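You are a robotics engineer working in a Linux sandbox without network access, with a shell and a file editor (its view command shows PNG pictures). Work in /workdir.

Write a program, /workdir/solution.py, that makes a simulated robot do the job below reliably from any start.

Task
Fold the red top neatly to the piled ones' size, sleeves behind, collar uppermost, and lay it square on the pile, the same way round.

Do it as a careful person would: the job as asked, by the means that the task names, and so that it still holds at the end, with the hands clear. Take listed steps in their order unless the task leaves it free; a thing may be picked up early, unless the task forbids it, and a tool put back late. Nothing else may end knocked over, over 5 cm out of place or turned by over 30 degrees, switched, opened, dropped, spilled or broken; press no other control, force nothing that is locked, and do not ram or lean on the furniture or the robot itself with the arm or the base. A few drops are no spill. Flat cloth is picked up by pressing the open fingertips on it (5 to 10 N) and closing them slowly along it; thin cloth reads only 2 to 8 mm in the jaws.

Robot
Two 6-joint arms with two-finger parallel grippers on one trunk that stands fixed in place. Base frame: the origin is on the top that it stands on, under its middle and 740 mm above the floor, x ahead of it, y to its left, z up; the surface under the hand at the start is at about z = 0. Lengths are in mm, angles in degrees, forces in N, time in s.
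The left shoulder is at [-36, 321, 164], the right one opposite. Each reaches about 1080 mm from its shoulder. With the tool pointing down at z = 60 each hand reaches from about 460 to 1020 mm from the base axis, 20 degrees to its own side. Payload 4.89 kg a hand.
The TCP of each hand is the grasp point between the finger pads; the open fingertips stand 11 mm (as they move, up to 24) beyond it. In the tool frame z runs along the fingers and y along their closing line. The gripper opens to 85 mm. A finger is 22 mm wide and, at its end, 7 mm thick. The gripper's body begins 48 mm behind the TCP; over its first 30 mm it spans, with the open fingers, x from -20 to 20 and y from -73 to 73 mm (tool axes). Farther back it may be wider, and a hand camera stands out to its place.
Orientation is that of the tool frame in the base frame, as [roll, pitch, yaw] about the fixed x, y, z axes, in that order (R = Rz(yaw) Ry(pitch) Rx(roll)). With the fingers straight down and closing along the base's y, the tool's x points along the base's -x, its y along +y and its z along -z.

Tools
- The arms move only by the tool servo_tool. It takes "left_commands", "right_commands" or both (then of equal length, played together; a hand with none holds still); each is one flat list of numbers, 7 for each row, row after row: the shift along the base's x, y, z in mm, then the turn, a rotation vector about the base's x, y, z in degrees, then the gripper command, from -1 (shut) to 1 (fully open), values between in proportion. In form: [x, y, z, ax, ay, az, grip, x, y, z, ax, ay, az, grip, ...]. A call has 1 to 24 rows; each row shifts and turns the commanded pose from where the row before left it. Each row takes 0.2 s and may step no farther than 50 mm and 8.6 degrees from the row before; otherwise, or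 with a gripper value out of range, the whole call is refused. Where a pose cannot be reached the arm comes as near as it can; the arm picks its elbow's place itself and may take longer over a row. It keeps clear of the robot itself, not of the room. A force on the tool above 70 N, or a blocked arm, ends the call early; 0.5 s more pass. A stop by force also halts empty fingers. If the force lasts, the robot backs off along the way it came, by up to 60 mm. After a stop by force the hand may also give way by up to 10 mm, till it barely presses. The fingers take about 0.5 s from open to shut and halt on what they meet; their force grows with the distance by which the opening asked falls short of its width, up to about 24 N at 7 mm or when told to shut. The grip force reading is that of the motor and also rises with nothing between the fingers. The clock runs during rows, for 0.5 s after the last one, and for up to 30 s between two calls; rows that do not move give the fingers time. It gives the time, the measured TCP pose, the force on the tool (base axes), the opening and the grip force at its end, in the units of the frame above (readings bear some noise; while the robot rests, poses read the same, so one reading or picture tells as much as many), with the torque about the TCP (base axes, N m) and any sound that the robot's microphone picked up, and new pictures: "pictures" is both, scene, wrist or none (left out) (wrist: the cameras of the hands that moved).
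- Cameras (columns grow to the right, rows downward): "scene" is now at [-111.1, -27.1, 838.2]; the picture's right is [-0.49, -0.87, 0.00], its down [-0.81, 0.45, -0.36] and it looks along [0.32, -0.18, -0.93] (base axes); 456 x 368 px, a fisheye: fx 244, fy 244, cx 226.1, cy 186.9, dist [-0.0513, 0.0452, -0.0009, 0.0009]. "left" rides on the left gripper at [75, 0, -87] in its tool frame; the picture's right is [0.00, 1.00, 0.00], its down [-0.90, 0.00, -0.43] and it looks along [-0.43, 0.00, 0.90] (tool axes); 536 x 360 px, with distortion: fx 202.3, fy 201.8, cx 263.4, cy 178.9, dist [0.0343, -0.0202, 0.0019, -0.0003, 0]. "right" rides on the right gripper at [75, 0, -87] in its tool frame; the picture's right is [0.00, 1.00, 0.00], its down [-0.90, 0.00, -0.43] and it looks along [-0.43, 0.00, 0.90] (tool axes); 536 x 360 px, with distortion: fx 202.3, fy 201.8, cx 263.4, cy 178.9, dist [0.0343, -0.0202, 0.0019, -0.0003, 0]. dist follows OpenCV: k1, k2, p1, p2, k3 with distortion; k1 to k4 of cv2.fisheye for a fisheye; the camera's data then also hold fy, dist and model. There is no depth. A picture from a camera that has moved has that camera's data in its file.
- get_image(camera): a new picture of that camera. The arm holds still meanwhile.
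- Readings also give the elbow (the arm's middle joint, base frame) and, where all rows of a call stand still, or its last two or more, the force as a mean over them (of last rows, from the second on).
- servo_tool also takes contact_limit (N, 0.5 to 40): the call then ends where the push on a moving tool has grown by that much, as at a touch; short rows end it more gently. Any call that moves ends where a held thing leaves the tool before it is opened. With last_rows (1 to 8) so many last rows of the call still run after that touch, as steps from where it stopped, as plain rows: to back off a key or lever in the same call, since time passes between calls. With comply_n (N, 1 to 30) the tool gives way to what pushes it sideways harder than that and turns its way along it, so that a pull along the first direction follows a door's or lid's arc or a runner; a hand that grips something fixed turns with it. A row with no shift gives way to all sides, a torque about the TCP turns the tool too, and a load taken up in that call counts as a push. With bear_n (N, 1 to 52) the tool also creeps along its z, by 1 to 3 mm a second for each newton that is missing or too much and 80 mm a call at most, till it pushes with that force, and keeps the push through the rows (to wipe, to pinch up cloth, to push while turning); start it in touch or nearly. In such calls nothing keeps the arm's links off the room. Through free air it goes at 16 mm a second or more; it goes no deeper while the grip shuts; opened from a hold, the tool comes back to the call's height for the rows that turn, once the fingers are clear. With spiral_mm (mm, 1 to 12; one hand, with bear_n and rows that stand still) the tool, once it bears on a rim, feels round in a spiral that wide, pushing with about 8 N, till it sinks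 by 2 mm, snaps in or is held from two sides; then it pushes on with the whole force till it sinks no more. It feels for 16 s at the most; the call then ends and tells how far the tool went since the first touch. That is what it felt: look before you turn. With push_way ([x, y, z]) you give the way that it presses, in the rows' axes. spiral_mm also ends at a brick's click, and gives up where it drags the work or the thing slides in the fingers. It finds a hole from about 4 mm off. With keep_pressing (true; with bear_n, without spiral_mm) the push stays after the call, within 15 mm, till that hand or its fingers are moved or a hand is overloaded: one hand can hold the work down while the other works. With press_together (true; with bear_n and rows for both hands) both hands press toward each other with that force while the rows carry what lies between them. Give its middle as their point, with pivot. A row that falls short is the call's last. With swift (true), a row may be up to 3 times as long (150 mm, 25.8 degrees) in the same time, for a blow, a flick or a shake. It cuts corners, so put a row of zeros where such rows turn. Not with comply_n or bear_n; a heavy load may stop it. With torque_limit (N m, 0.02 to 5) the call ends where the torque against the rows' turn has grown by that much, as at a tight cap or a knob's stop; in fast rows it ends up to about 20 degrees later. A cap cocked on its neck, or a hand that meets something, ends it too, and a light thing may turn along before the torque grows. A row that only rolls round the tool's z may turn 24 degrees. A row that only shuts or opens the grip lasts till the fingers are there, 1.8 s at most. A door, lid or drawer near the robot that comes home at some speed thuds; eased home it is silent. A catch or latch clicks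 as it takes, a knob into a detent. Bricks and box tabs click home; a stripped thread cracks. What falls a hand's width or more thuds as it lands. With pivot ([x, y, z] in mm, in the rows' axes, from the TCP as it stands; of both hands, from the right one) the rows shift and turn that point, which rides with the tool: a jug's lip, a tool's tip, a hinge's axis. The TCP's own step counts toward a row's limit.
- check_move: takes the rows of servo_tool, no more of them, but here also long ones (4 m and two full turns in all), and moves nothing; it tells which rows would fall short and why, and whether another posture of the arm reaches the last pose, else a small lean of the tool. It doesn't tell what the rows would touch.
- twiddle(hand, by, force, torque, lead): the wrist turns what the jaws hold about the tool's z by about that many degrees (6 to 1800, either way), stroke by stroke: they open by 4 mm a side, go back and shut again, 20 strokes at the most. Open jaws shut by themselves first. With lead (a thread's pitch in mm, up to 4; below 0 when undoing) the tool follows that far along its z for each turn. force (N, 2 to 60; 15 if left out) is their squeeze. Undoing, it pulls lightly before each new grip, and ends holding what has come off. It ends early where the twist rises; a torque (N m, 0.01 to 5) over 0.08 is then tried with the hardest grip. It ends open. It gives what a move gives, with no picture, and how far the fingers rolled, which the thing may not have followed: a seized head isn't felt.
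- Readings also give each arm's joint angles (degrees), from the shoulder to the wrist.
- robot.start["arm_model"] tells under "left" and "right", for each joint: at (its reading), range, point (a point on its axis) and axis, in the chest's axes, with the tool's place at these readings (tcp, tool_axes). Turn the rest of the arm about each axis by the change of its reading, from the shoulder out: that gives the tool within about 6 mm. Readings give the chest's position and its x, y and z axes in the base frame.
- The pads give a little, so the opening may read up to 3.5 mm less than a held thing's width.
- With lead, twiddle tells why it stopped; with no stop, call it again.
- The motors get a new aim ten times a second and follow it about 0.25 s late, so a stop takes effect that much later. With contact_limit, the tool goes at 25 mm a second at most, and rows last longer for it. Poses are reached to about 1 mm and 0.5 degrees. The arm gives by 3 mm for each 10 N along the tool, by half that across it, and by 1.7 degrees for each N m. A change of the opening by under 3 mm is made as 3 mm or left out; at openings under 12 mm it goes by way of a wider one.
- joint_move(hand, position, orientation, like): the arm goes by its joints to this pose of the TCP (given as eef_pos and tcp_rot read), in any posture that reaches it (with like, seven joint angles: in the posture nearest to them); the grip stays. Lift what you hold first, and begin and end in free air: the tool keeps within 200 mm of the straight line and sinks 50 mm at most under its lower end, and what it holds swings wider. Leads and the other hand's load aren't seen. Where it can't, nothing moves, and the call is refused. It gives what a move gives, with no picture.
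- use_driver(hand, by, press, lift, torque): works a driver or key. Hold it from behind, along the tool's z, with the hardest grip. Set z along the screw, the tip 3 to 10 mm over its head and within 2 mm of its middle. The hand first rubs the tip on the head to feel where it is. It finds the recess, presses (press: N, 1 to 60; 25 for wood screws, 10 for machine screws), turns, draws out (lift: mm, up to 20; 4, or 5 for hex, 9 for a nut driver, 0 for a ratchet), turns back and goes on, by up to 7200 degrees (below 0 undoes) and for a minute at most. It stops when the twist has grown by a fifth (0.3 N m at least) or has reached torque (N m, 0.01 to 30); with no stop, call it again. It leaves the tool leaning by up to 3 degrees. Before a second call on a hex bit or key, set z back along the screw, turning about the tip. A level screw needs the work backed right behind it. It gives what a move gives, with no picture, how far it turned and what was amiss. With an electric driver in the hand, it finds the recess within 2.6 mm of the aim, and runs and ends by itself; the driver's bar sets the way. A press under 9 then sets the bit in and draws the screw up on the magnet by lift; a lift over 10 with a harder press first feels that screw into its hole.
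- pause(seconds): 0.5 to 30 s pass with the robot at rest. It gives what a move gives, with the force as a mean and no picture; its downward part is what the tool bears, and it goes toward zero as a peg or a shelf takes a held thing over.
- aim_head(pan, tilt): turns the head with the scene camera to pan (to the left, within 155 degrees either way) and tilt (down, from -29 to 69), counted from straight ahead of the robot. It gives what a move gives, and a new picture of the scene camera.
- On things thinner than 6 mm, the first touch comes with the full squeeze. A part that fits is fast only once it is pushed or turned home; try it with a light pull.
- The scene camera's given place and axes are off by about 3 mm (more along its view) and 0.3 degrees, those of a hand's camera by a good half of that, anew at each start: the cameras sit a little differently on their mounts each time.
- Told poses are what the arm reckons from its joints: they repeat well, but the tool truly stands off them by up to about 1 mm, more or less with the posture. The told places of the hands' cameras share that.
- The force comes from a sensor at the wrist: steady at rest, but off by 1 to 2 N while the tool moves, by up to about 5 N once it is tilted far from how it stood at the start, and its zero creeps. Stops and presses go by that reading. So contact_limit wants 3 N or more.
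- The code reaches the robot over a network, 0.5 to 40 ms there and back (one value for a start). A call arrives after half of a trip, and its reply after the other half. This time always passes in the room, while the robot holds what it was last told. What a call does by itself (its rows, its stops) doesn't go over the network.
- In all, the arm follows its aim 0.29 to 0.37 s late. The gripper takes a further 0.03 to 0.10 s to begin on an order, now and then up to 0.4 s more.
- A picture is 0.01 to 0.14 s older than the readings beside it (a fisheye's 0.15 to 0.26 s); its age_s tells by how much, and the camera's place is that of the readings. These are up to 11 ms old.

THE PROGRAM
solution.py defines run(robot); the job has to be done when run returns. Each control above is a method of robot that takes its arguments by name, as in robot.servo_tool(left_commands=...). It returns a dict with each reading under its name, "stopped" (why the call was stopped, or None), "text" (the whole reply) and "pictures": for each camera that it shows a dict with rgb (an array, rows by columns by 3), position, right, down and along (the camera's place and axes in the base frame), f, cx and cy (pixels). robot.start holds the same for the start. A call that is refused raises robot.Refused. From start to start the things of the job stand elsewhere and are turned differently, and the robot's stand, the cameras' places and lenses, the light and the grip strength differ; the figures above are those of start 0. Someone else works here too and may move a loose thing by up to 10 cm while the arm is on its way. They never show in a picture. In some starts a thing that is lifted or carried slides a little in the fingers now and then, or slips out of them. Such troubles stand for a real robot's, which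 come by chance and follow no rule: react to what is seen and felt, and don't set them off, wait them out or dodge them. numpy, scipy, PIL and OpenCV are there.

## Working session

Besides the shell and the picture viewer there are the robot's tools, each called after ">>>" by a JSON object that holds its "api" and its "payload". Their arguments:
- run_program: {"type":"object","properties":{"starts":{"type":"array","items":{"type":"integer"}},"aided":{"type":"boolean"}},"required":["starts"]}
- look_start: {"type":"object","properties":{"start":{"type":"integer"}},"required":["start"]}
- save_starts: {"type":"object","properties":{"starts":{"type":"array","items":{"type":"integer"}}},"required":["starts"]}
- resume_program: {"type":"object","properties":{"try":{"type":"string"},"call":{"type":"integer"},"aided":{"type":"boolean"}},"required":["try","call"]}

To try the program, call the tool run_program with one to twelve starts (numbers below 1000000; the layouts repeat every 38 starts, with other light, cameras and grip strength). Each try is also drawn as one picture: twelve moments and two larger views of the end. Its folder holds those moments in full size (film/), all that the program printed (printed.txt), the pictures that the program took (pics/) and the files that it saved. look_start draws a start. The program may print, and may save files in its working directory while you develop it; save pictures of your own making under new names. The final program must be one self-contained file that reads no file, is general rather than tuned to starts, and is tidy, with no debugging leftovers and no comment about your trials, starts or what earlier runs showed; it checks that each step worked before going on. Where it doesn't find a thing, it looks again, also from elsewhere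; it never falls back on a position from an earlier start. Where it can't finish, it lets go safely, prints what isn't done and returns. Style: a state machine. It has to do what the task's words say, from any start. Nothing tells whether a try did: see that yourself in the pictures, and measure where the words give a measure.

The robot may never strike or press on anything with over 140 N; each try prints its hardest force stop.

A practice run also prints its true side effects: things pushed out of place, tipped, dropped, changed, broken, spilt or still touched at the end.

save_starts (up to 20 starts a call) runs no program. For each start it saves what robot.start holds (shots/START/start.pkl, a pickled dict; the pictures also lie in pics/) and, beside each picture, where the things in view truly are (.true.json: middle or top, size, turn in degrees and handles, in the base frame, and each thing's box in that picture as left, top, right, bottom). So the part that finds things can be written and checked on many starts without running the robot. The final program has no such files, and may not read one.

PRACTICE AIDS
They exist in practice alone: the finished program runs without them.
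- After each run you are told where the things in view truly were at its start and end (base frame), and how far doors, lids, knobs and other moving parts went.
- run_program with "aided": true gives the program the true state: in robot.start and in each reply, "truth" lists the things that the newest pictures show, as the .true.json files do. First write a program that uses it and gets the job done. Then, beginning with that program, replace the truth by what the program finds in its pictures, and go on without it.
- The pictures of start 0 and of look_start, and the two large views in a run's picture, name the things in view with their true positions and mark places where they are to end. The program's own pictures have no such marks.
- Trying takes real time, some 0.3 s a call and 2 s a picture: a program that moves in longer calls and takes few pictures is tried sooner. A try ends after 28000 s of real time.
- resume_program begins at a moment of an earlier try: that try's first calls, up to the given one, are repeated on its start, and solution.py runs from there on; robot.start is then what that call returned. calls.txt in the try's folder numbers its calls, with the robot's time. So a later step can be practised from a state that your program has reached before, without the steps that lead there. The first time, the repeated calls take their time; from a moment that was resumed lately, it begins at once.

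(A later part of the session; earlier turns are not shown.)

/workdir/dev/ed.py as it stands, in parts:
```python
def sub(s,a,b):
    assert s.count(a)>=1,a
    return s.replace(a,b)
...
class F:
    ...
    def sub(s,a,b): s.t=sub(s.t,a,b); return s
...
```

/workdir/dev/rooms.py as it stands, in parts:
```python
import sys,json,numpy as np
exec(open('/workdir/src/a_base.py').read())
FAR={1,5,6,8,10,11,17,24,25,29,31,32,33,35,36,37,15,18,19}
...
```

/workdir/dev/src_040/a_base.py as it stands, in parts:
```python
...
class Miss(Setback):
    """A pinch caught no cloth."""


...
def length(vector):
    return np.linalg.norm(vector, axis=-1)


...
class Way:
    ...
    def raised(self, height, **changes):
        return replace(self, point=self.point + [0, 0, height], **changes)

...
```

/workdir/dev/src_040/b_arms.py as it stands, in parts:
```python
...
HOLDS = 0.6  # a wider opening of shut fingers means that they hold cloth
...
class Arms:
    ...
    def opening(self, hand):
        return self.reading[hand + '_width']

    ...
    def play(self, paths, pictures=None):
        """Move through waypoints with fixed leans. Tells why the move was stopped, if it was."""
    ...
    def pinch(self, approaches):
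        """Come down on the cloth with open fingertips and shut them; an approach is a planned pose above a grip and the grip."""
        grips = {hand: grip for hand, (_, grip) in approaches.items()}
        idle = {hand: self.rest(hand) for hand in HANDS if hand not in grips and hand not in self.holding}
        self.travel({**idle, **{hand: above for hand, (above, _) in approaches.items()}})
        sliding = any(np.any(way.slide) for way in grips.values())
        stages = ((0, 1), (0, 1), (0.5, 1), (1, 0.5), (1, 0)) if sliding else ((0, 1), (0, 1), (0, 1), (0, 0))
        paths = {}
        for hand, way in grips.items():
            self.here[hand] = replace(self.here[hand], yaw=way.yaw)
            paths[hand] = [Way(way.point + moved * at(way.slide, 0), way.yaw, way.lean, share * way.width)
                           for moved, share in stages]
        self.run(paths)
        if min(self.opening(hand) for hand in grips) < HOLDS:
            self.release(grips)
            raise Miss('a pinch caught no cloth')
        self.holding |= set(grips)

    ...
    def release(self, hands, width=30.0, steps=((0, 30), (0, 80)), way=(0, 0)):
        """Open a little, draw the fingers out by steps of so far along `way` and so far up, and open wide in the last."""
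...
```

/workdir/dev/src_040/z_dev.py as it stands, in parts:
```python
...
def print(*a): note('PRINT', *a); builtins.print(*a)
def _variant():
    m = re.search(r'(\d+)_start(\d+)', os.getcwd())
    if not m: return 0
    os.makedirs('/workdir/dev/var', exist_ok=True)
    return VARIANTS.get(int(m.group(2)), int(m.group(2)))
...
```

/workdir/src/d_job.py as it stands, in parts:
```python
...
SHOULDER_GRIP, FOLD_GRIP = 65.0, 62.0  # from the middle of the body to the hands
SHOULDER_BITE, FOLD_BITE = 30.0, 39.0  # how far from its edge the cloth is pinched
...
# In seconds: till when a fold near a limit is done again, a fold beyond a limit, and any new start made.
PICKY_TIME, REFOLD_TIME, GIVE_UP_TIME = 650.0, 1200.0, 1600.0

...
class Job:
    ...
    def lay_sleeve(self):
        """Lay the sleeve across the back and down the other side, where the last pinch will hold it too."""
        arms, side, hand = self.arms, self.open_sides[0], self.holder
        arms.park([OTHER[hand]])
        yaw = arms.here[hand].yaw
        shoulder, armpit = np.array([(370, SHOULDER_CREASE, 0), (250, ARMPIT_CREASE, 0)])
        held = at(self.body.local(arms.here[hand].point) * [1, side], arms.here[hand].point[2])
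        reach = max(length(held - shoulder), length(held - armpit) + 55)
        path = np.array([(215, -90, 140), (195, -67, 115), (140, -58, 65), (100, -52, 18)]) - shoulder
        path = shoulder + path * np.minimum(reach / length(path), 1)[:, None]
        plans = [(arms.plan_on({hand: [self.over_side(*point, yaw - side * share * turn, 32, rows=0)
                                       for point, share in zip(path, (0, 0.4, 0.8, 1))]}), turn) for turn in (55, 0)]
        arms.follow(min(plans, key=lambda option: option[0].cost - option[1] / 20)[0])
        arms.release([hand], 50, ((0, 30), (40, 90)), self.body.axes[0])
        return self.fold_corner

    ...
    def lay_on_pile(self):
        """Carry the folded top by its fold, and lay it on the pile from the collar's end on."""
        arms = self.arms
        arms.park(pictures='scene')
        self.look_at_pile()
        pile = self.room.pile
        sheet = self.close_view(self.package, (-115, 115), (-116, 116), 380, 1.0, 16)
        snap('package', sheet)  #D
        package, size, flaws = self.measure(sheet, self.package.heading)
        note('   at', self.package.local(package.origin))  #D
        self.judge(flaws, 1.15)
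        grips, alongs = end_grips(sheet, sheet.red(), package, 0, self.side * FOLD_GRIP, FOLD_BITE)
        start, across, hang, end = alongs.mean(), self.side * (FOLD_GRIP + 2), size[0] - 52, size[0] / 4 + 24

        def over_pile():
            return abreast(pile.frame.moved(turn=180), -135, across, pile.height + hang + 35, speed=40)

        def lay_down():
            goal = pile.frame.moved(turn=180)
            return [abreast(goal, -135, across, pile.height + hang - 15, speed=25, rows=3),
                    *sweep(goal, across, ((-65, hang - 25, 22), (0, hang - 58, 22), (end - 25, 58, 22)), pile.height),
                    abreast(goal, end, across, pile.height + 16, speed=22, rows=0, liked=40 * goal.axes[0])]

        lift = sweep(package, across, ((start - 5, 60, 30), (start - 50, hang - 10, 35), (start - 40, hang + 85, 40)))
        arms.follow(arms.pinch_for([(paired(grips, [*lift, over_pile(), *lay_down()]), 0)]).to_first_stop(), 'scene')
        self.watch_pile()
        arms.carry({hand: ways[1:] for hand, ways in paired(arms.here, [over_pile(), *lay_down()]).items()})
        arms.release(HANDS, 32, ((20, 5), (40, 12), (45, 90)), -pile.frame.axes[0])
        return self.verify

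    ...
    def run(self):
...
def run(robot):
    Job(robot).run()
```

View /tmp/m.png

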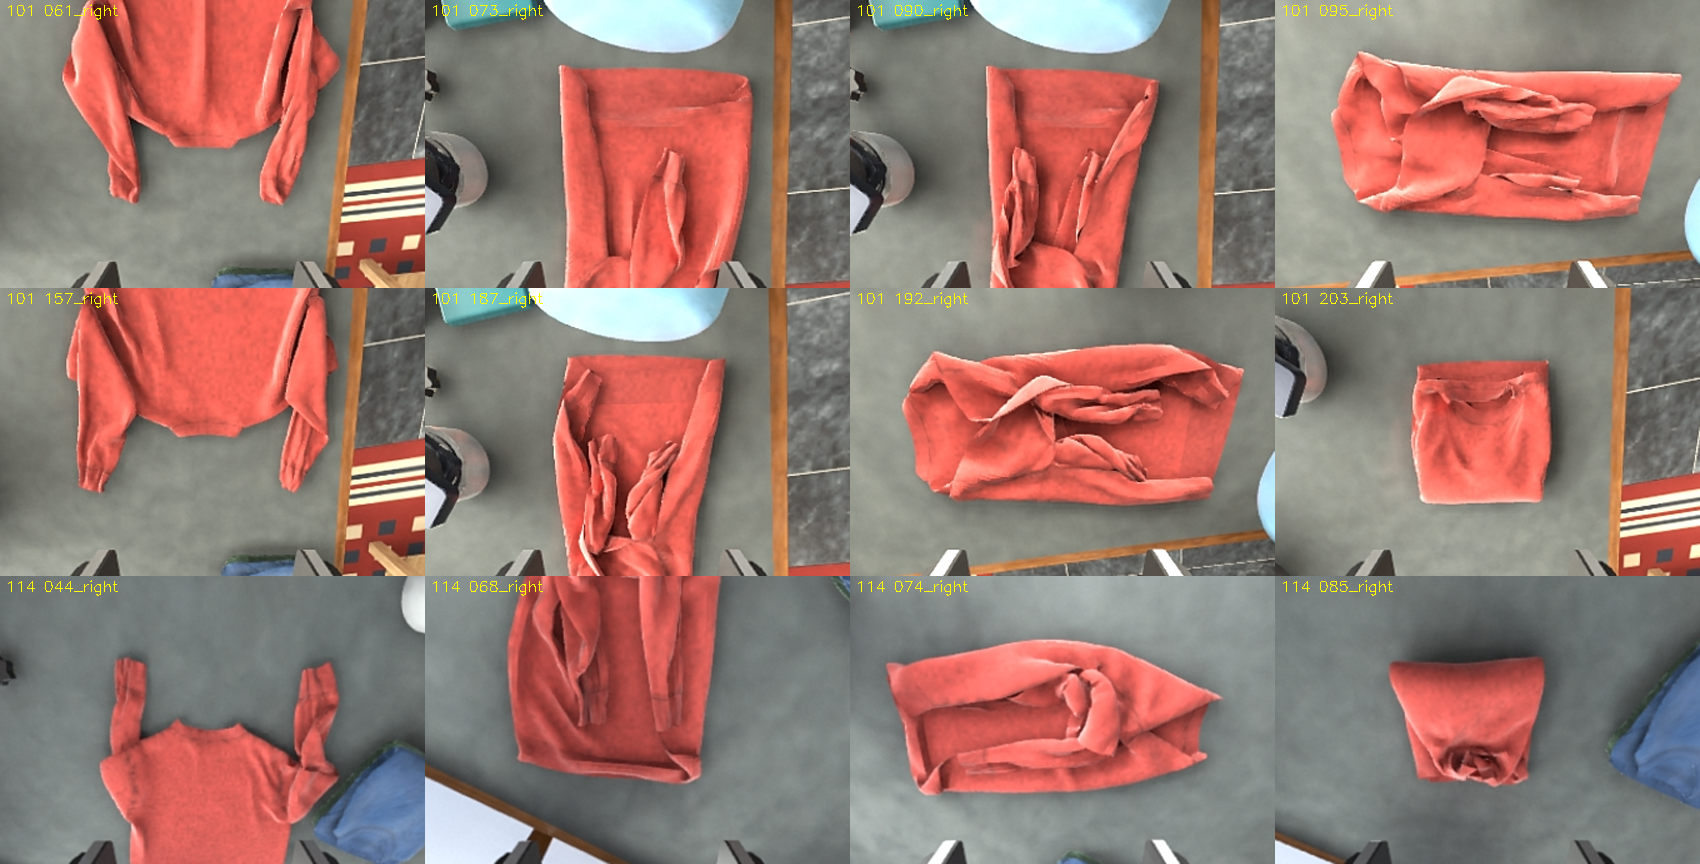

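```bash
cd /workdir; cat > /tmp/e.py <<'EOF'
import sys; sys.path.insert(0,'/workdir/dev')
from ed import F
with F('src/d_job.py') as f:
    f.sub("length(held - armpit) + 55","length(held - armpit) + 40")
    f.sub("""self.side * FOLD_GRIP, FOLD_BITE)
""","""self.side * FOLD_GRIP, FOLD_BITE)
        grips = {hand: grip.raised(1.5) for hand, grip in grips.items()}  # the fold is thick
""")
with F('src/b_arms.py') as f:
    f.sub("""        self.run(paths)
        if min(self.opening(hand) for hand in grips) < HOLDS:
            self.release(grips)
            raise Miss('a pinch caught no cloth')
""","""        stopped = self.play(paths)
        if stopped or min(self.opening(hand) for hand in grips) < HOLDS:
            self.release(grips)
            raise Miss(f'a pinch was stopped: {stopped}' if stopped else 'a pinch caught no cloth')
""")
with F('src/a_base.py') as f:
    f.sub('"""A pinch caught no cloth."""','"""A pinch took no hold."""')
EOF
python3 /tmp/e.py && python3 dev/build.py && bash dev/mockall.sh 26 27 >/dev/null; tail -qn2 /tmp/mk/*/log.txt | cut -c1-100; python3 dev/build.py final; cp -r src dev/src_041; cp solution.py dev/final_041.py; sed -i 's/= 650.0, 1200.0, 1600.0/= 650.0, 420.0, 420.0/' solution.py; diff solution.py dev/final_041.py
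```

```text
1957 lines
PRINT Done. It measures 195 by 195 mm and the pile 195 by 195 mm; the edges lie within 0 mm, and 0 m
cpu 17.8
PRINT Done. It measures 195 by 195 mm and the pile 195 by 195 mm; the edges lie within 0 mm, and 0 m
cpu 18.7
1808 lines
1095c1095
< PICKY_TIME, REFOLD_TIME, GIVE_UP_TIME = 650.0, 420.0, 420.0
---
> PICKY_TIME, REFOLD_TIME, GIVE_UP_TIME = 650.0, 1200.0, 1600.0
```

>>> {"api": "run_program", "payload": {"starts": [102,103,104,105,106]}}

```text
start 102: the program ran to its end; ended at 514 s after 219 calls; force stops 0; side effects: none; picture: runs/041_start102/film.png
truly, at the start (base frame, mm): red thermal top middle [297.0, 8.0, 27.0], its own corners (two of the hem, then the upper outer ends) [[392.0, -8.0, 2.0], [163.0, 12.0, 4.0], [251.0, 34.0, 1.0], [313.0, 16.0, 1.0]], the middle of its top edge [233.0, -55.0, 2.0], 16% lying open; folded blue thermal top middle [509.0, -155.0, 39.0], turned 113.0 degrees; folded green thermal top middle [514.0, -165.0, 13.0], turned 111.0 degrees
truly, at the end (base frame, mm): red thermal top middle [527.0, -153.0, 67.0], its own corners (two of the hem, then the upper outer ends) [[452.0, -125.0, 57.0], [514.0, -212.0, 60.0], [442.0, -127.0, 71.0], [480.0, -203.0, 58.0]], the middle of its top edge [423.0, -194.0, 60.0], 23% lying open; folded blue thermal top middle [509.0, -155.0, 39.0], turned 113.0 degrees
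verify: not neat enough: its size is at 87% of the limit
Done. It measures 218 by 204 mm and the pile 204 by 199 mm; the edges lie within 15 mm, and 14 mm stick out.

start 103: the program ran to its end; ended at 551 s after 234 calls; force stops 0; side effects: none; picture: runs/041_start103/film.png
truly, at the start (base frame, mm): red thermal top middle [217.0, -15.0, 27.0], its own corners (two of the hem, then the upper outer ends) [[304.0, -59.0, 2.0], [91.0, 27.0, 4.0], [182.0, 23.0, 1.0], [235.0, -13.0, 1.0]], the middle of its top edge [138.0, -57.0, 2.0], 16% lying open; folded blue thermal top middle [476.0, -212.0, 39.0], turned 118.0 degrees; folded green thermal top middle [482.0, -221.0, 13.0], turned 116.0 degrees
truly, at the end (base frame, mm): red thermal top middle [501.0, -204.0, 67.0], its own corners (two of the hem, then the upper outer ends) [[461.0, -166.0, 57.0], [471.0, -221.0, 64.0], [461.0, -170.0, 68.0], [455.0, -305.0, 69.0]], the middle of its top edge [392.0, -268.0, 56.0], 25% lying open; folded blue thermal top middle [476.0, -212.0, 39.0], turned 118.0 degrees; folded green thermal top middle [482.0, -221.0, 13.0], turned 116.0 degrees
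verify: not neat enough: what sticks out is at 96% of the limit
Done. It measures 205 by 223 mm and the pile 206 by 201 mm; the edges lie within 15 mm, and 3 mm stick out.

start 104: the program ran to its end; ended at 208 s after 91 calls; force stops 0; side effects: none; picture: runs/041_start104/film.png
truly, at the start (base frame, mm): red thermal top middle [193.0, 11.0, 27.0], its own corners (two of the hem, then the upper outer ends) [[250.0, -66.0, 2.0], [99.0, 106.0, 4.0], [178.0, 62.0, 1.0], [210.0, 6.0, 1.0]], the middle of its top edge [103.0, 10.0, 2.0], 16% lying open; folded blue thermal top middle [443.0, -219.0, 39.0], turned 153.0 degrees; folded green thermal top middle [468.0, -215.0, 13.0], turned 151.0 degrees
truly, at the end (base frame, mm): red thermal top middle [454.0, -199.0, 67.0], its own corners (two of the hem, then the upper outer ends) [[373.0, -218.0, 57.0], [462.0, -214.0, 57.0], [429.0, -222.0, 57.0], [470.0, -270.0, 71.0]], the middle of its top edge [392.0, -301.0, 58.0], 23% lying open; folded blue thermal top middle [443.0, -219.0, 39.0], turned 153.0 degrees; folded green thermal top middle [468.0, -215.0, 13.0], turned 151.0 degrees
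Done. It measures 201 by 209 mm and the pile 200 by 198 mm; the edges lie within 11 mm, and 8 mm stick out.

start 105: the program ran to its end; ended at 328 s after 140 calls; force stops 0; side effects: none; picture: runs/041_start105/film.png
truly, at the start (base frame, mm): red thermal top middle [265.0, -121.0, 27.0], its own corners (two of the hem, then the upper outer ends) [[351.0, -166.0, 2.0], [139.0, -77.0, 4.0], [230.0, -83.0, 1.0], [283.0, -119.0, 1.0]], the middle of its top edge [185.0, -162.0, 2.0], 16% lying open; folded blue thermal top middle [489.0, -341.0, 39.0], turned 135.0 degrees; folded green thermal top middle [504.0, -345.0, 13.0], turned 132.0 degrees
truly, at the end (base frame, mm): red thermal top middle [505.0, -335.0, 69.0], its own corners (two of the hem, then the upper outer ends) [[453.0, -290.0, 61.0], [497.0, -376.0, 57.0], [426.0, -349.0, 57.0], [481.0, -357.0, 69.0]], the middle of its top edge [431.0, -423.0, 60.0], 22% lying open; folded blue thermal top middle [489.0, -341.0, 39.0], turned 135.0 degrees; folded green thermal top middle [504.0, -345.0, 13.0], turned 132.0 degrees
Done. It measures 196 by 198 mm and the pile 202 by 197 mm; the edges lie within 9 mm, and 7 mm stick out.

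start 106: the program ran to its end; ended at 218 s after 95 calls; force stops 0; side effects: none; picture: runs/041_start106/film.png
truly, at the start (base frame, mm): red thermal top middle [238.0, -39.0, 27.0], its own corners (two of the hem, then the upper outer ends) [[320.0, -91.0, 2.0], [117.0, 16.0, 4.0], [207.0, 3.0, 1.0], [256.0, -38.0, 1.0]], the middle of its top edge [155.0, -72.0, 2.0], 16% lying open; folded blue thermal top middle [460.0, -234.0, 39.0], turned 120.0 degrees; folded green thermal top middle [468.0, -243.0, 13.0], turned 118.0 degrees
truly, at the end (base frame, mm): red thermal top middle [488.0, -224.0, 68.0], its own corners (two of the hem, then the upper outer ends) [[439.0, -190.0, 60.0], [486.0, -285.0, 58.0], [436.0, -210.0, 64.0], [454.0, -274.0, 57.0]], the middle of its top edge [384.0, -285.0, 58.0], 24% lying open; folded blue thermal top middle [460.0, -234.0, 39.0], turned 120.0 degrees; folded green thermal top middle [468.0, -243.0, 13.0], turned 118.0 degrees
Done. It measures 212 by 211 mm and the pile 204 by 198 mm; the edges lie within 10 mm, and 7 mm stick out.
```

```bash
cd /workdir; cp dev/final_041.py solution.py; cd runs; python3 /tmp/fin.py 041_start102,509,-155,113 041_start103,476,-212,118 041_start104,443,-219,153; cp /tmp/fin.png /tmp/f1.png; python3 /tmp/fin.py 041_start105,489,-341,135 041_start106,460,-234,120 040_start100,513,-307,154; cp /tmp/fin.png /tmp/f2.png; python3 /tmp/fin.py 039_start95,0,0,0 2>/dev/null; python3 -c "
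import cv2,numpy as np
cv2.imwrite('/tmp/m.png',np.vstack([cv2.imread('/tmp/f1.png'),cv2.imread('/tmp/f2.png')]))"; for s in 95 96; do cat 039_start$s/printed.txt | head; grep -E "FINAL|flaws|Slip|slipped" 039_start$s/log.txt; done
```

```text
041_start102/pics/232_right.png
041_start103/pics/247_right.png
041_start104/pics/102_right.png
041_start105/pics/155_right.png
041_start106/pics/107_right.png
040_start100/pics/309_right.png
None
Done. It measures 210 by 212 mm and the pile 206 by 200 mm; the edges lie within 6 mm, and 4 mm stick out.
   flaws [36. 38. 60.]
FINAL [-4.  0.] astray 6.1 0.0 true neck None
   flaws [46. 23. 39. 25. 34.]
Done. It measures 210 by 206 mm and the pile 206 by 200 mm; the edges lie within 5 mm, and 7 mm stick out.
   flaws [25. 59. 61.]
FINAL [ 1. -1.] astray 4.6 0.0 true neck None
   flaws [26. 47. 48. 18. 19.]
```

View /tmp/m.png

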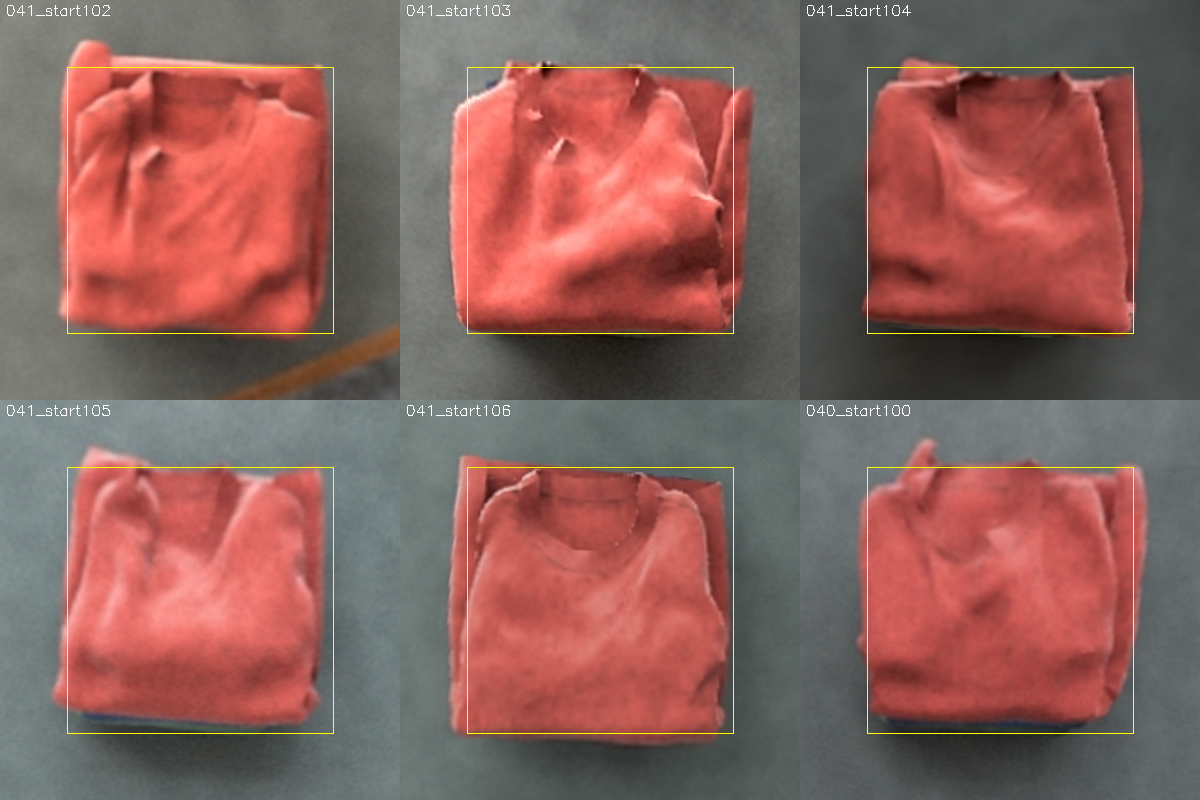

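```bash
cd /workdir; diff solution.py runs/041_start102/solution.py; python3 -c "import solution; print('imports', callable(solution.run))"; grep -nE "note\(|snap\(|explain|#D|open\(|np\.load|imread|imwrite|truth|pickle" solution.py; grep -nE "#|\"\"\"" solution.py | grep -iE "trial|tried|earlier|start [0-9]|layout|debug|todo"; wc -l solution.py; for d in runs/040_* runs/041_*; do echo "$d: $(grep -ciE 'slip|caught no' $d/printed.txt)"; done
```

```text
1095c1095
< PICKY_TIME, REFOLD_TIME, GIVE_UP_TIME = 650.0, 1200.0, 1600.0
---
> PICKY_TIME, REFOLD_TIME, GIVE_UP_TIME = 650.0, 420.0, 420.0
imports True
1808 solution.py
runs/040_start100: 0
runs/040_start101: 0
runs/040_start114: 0
runs/041_start102: 0
runs/041_start103: 0
runs/041_start104: 0
runs/041_start105: 0
runs/041_start106: 0
```

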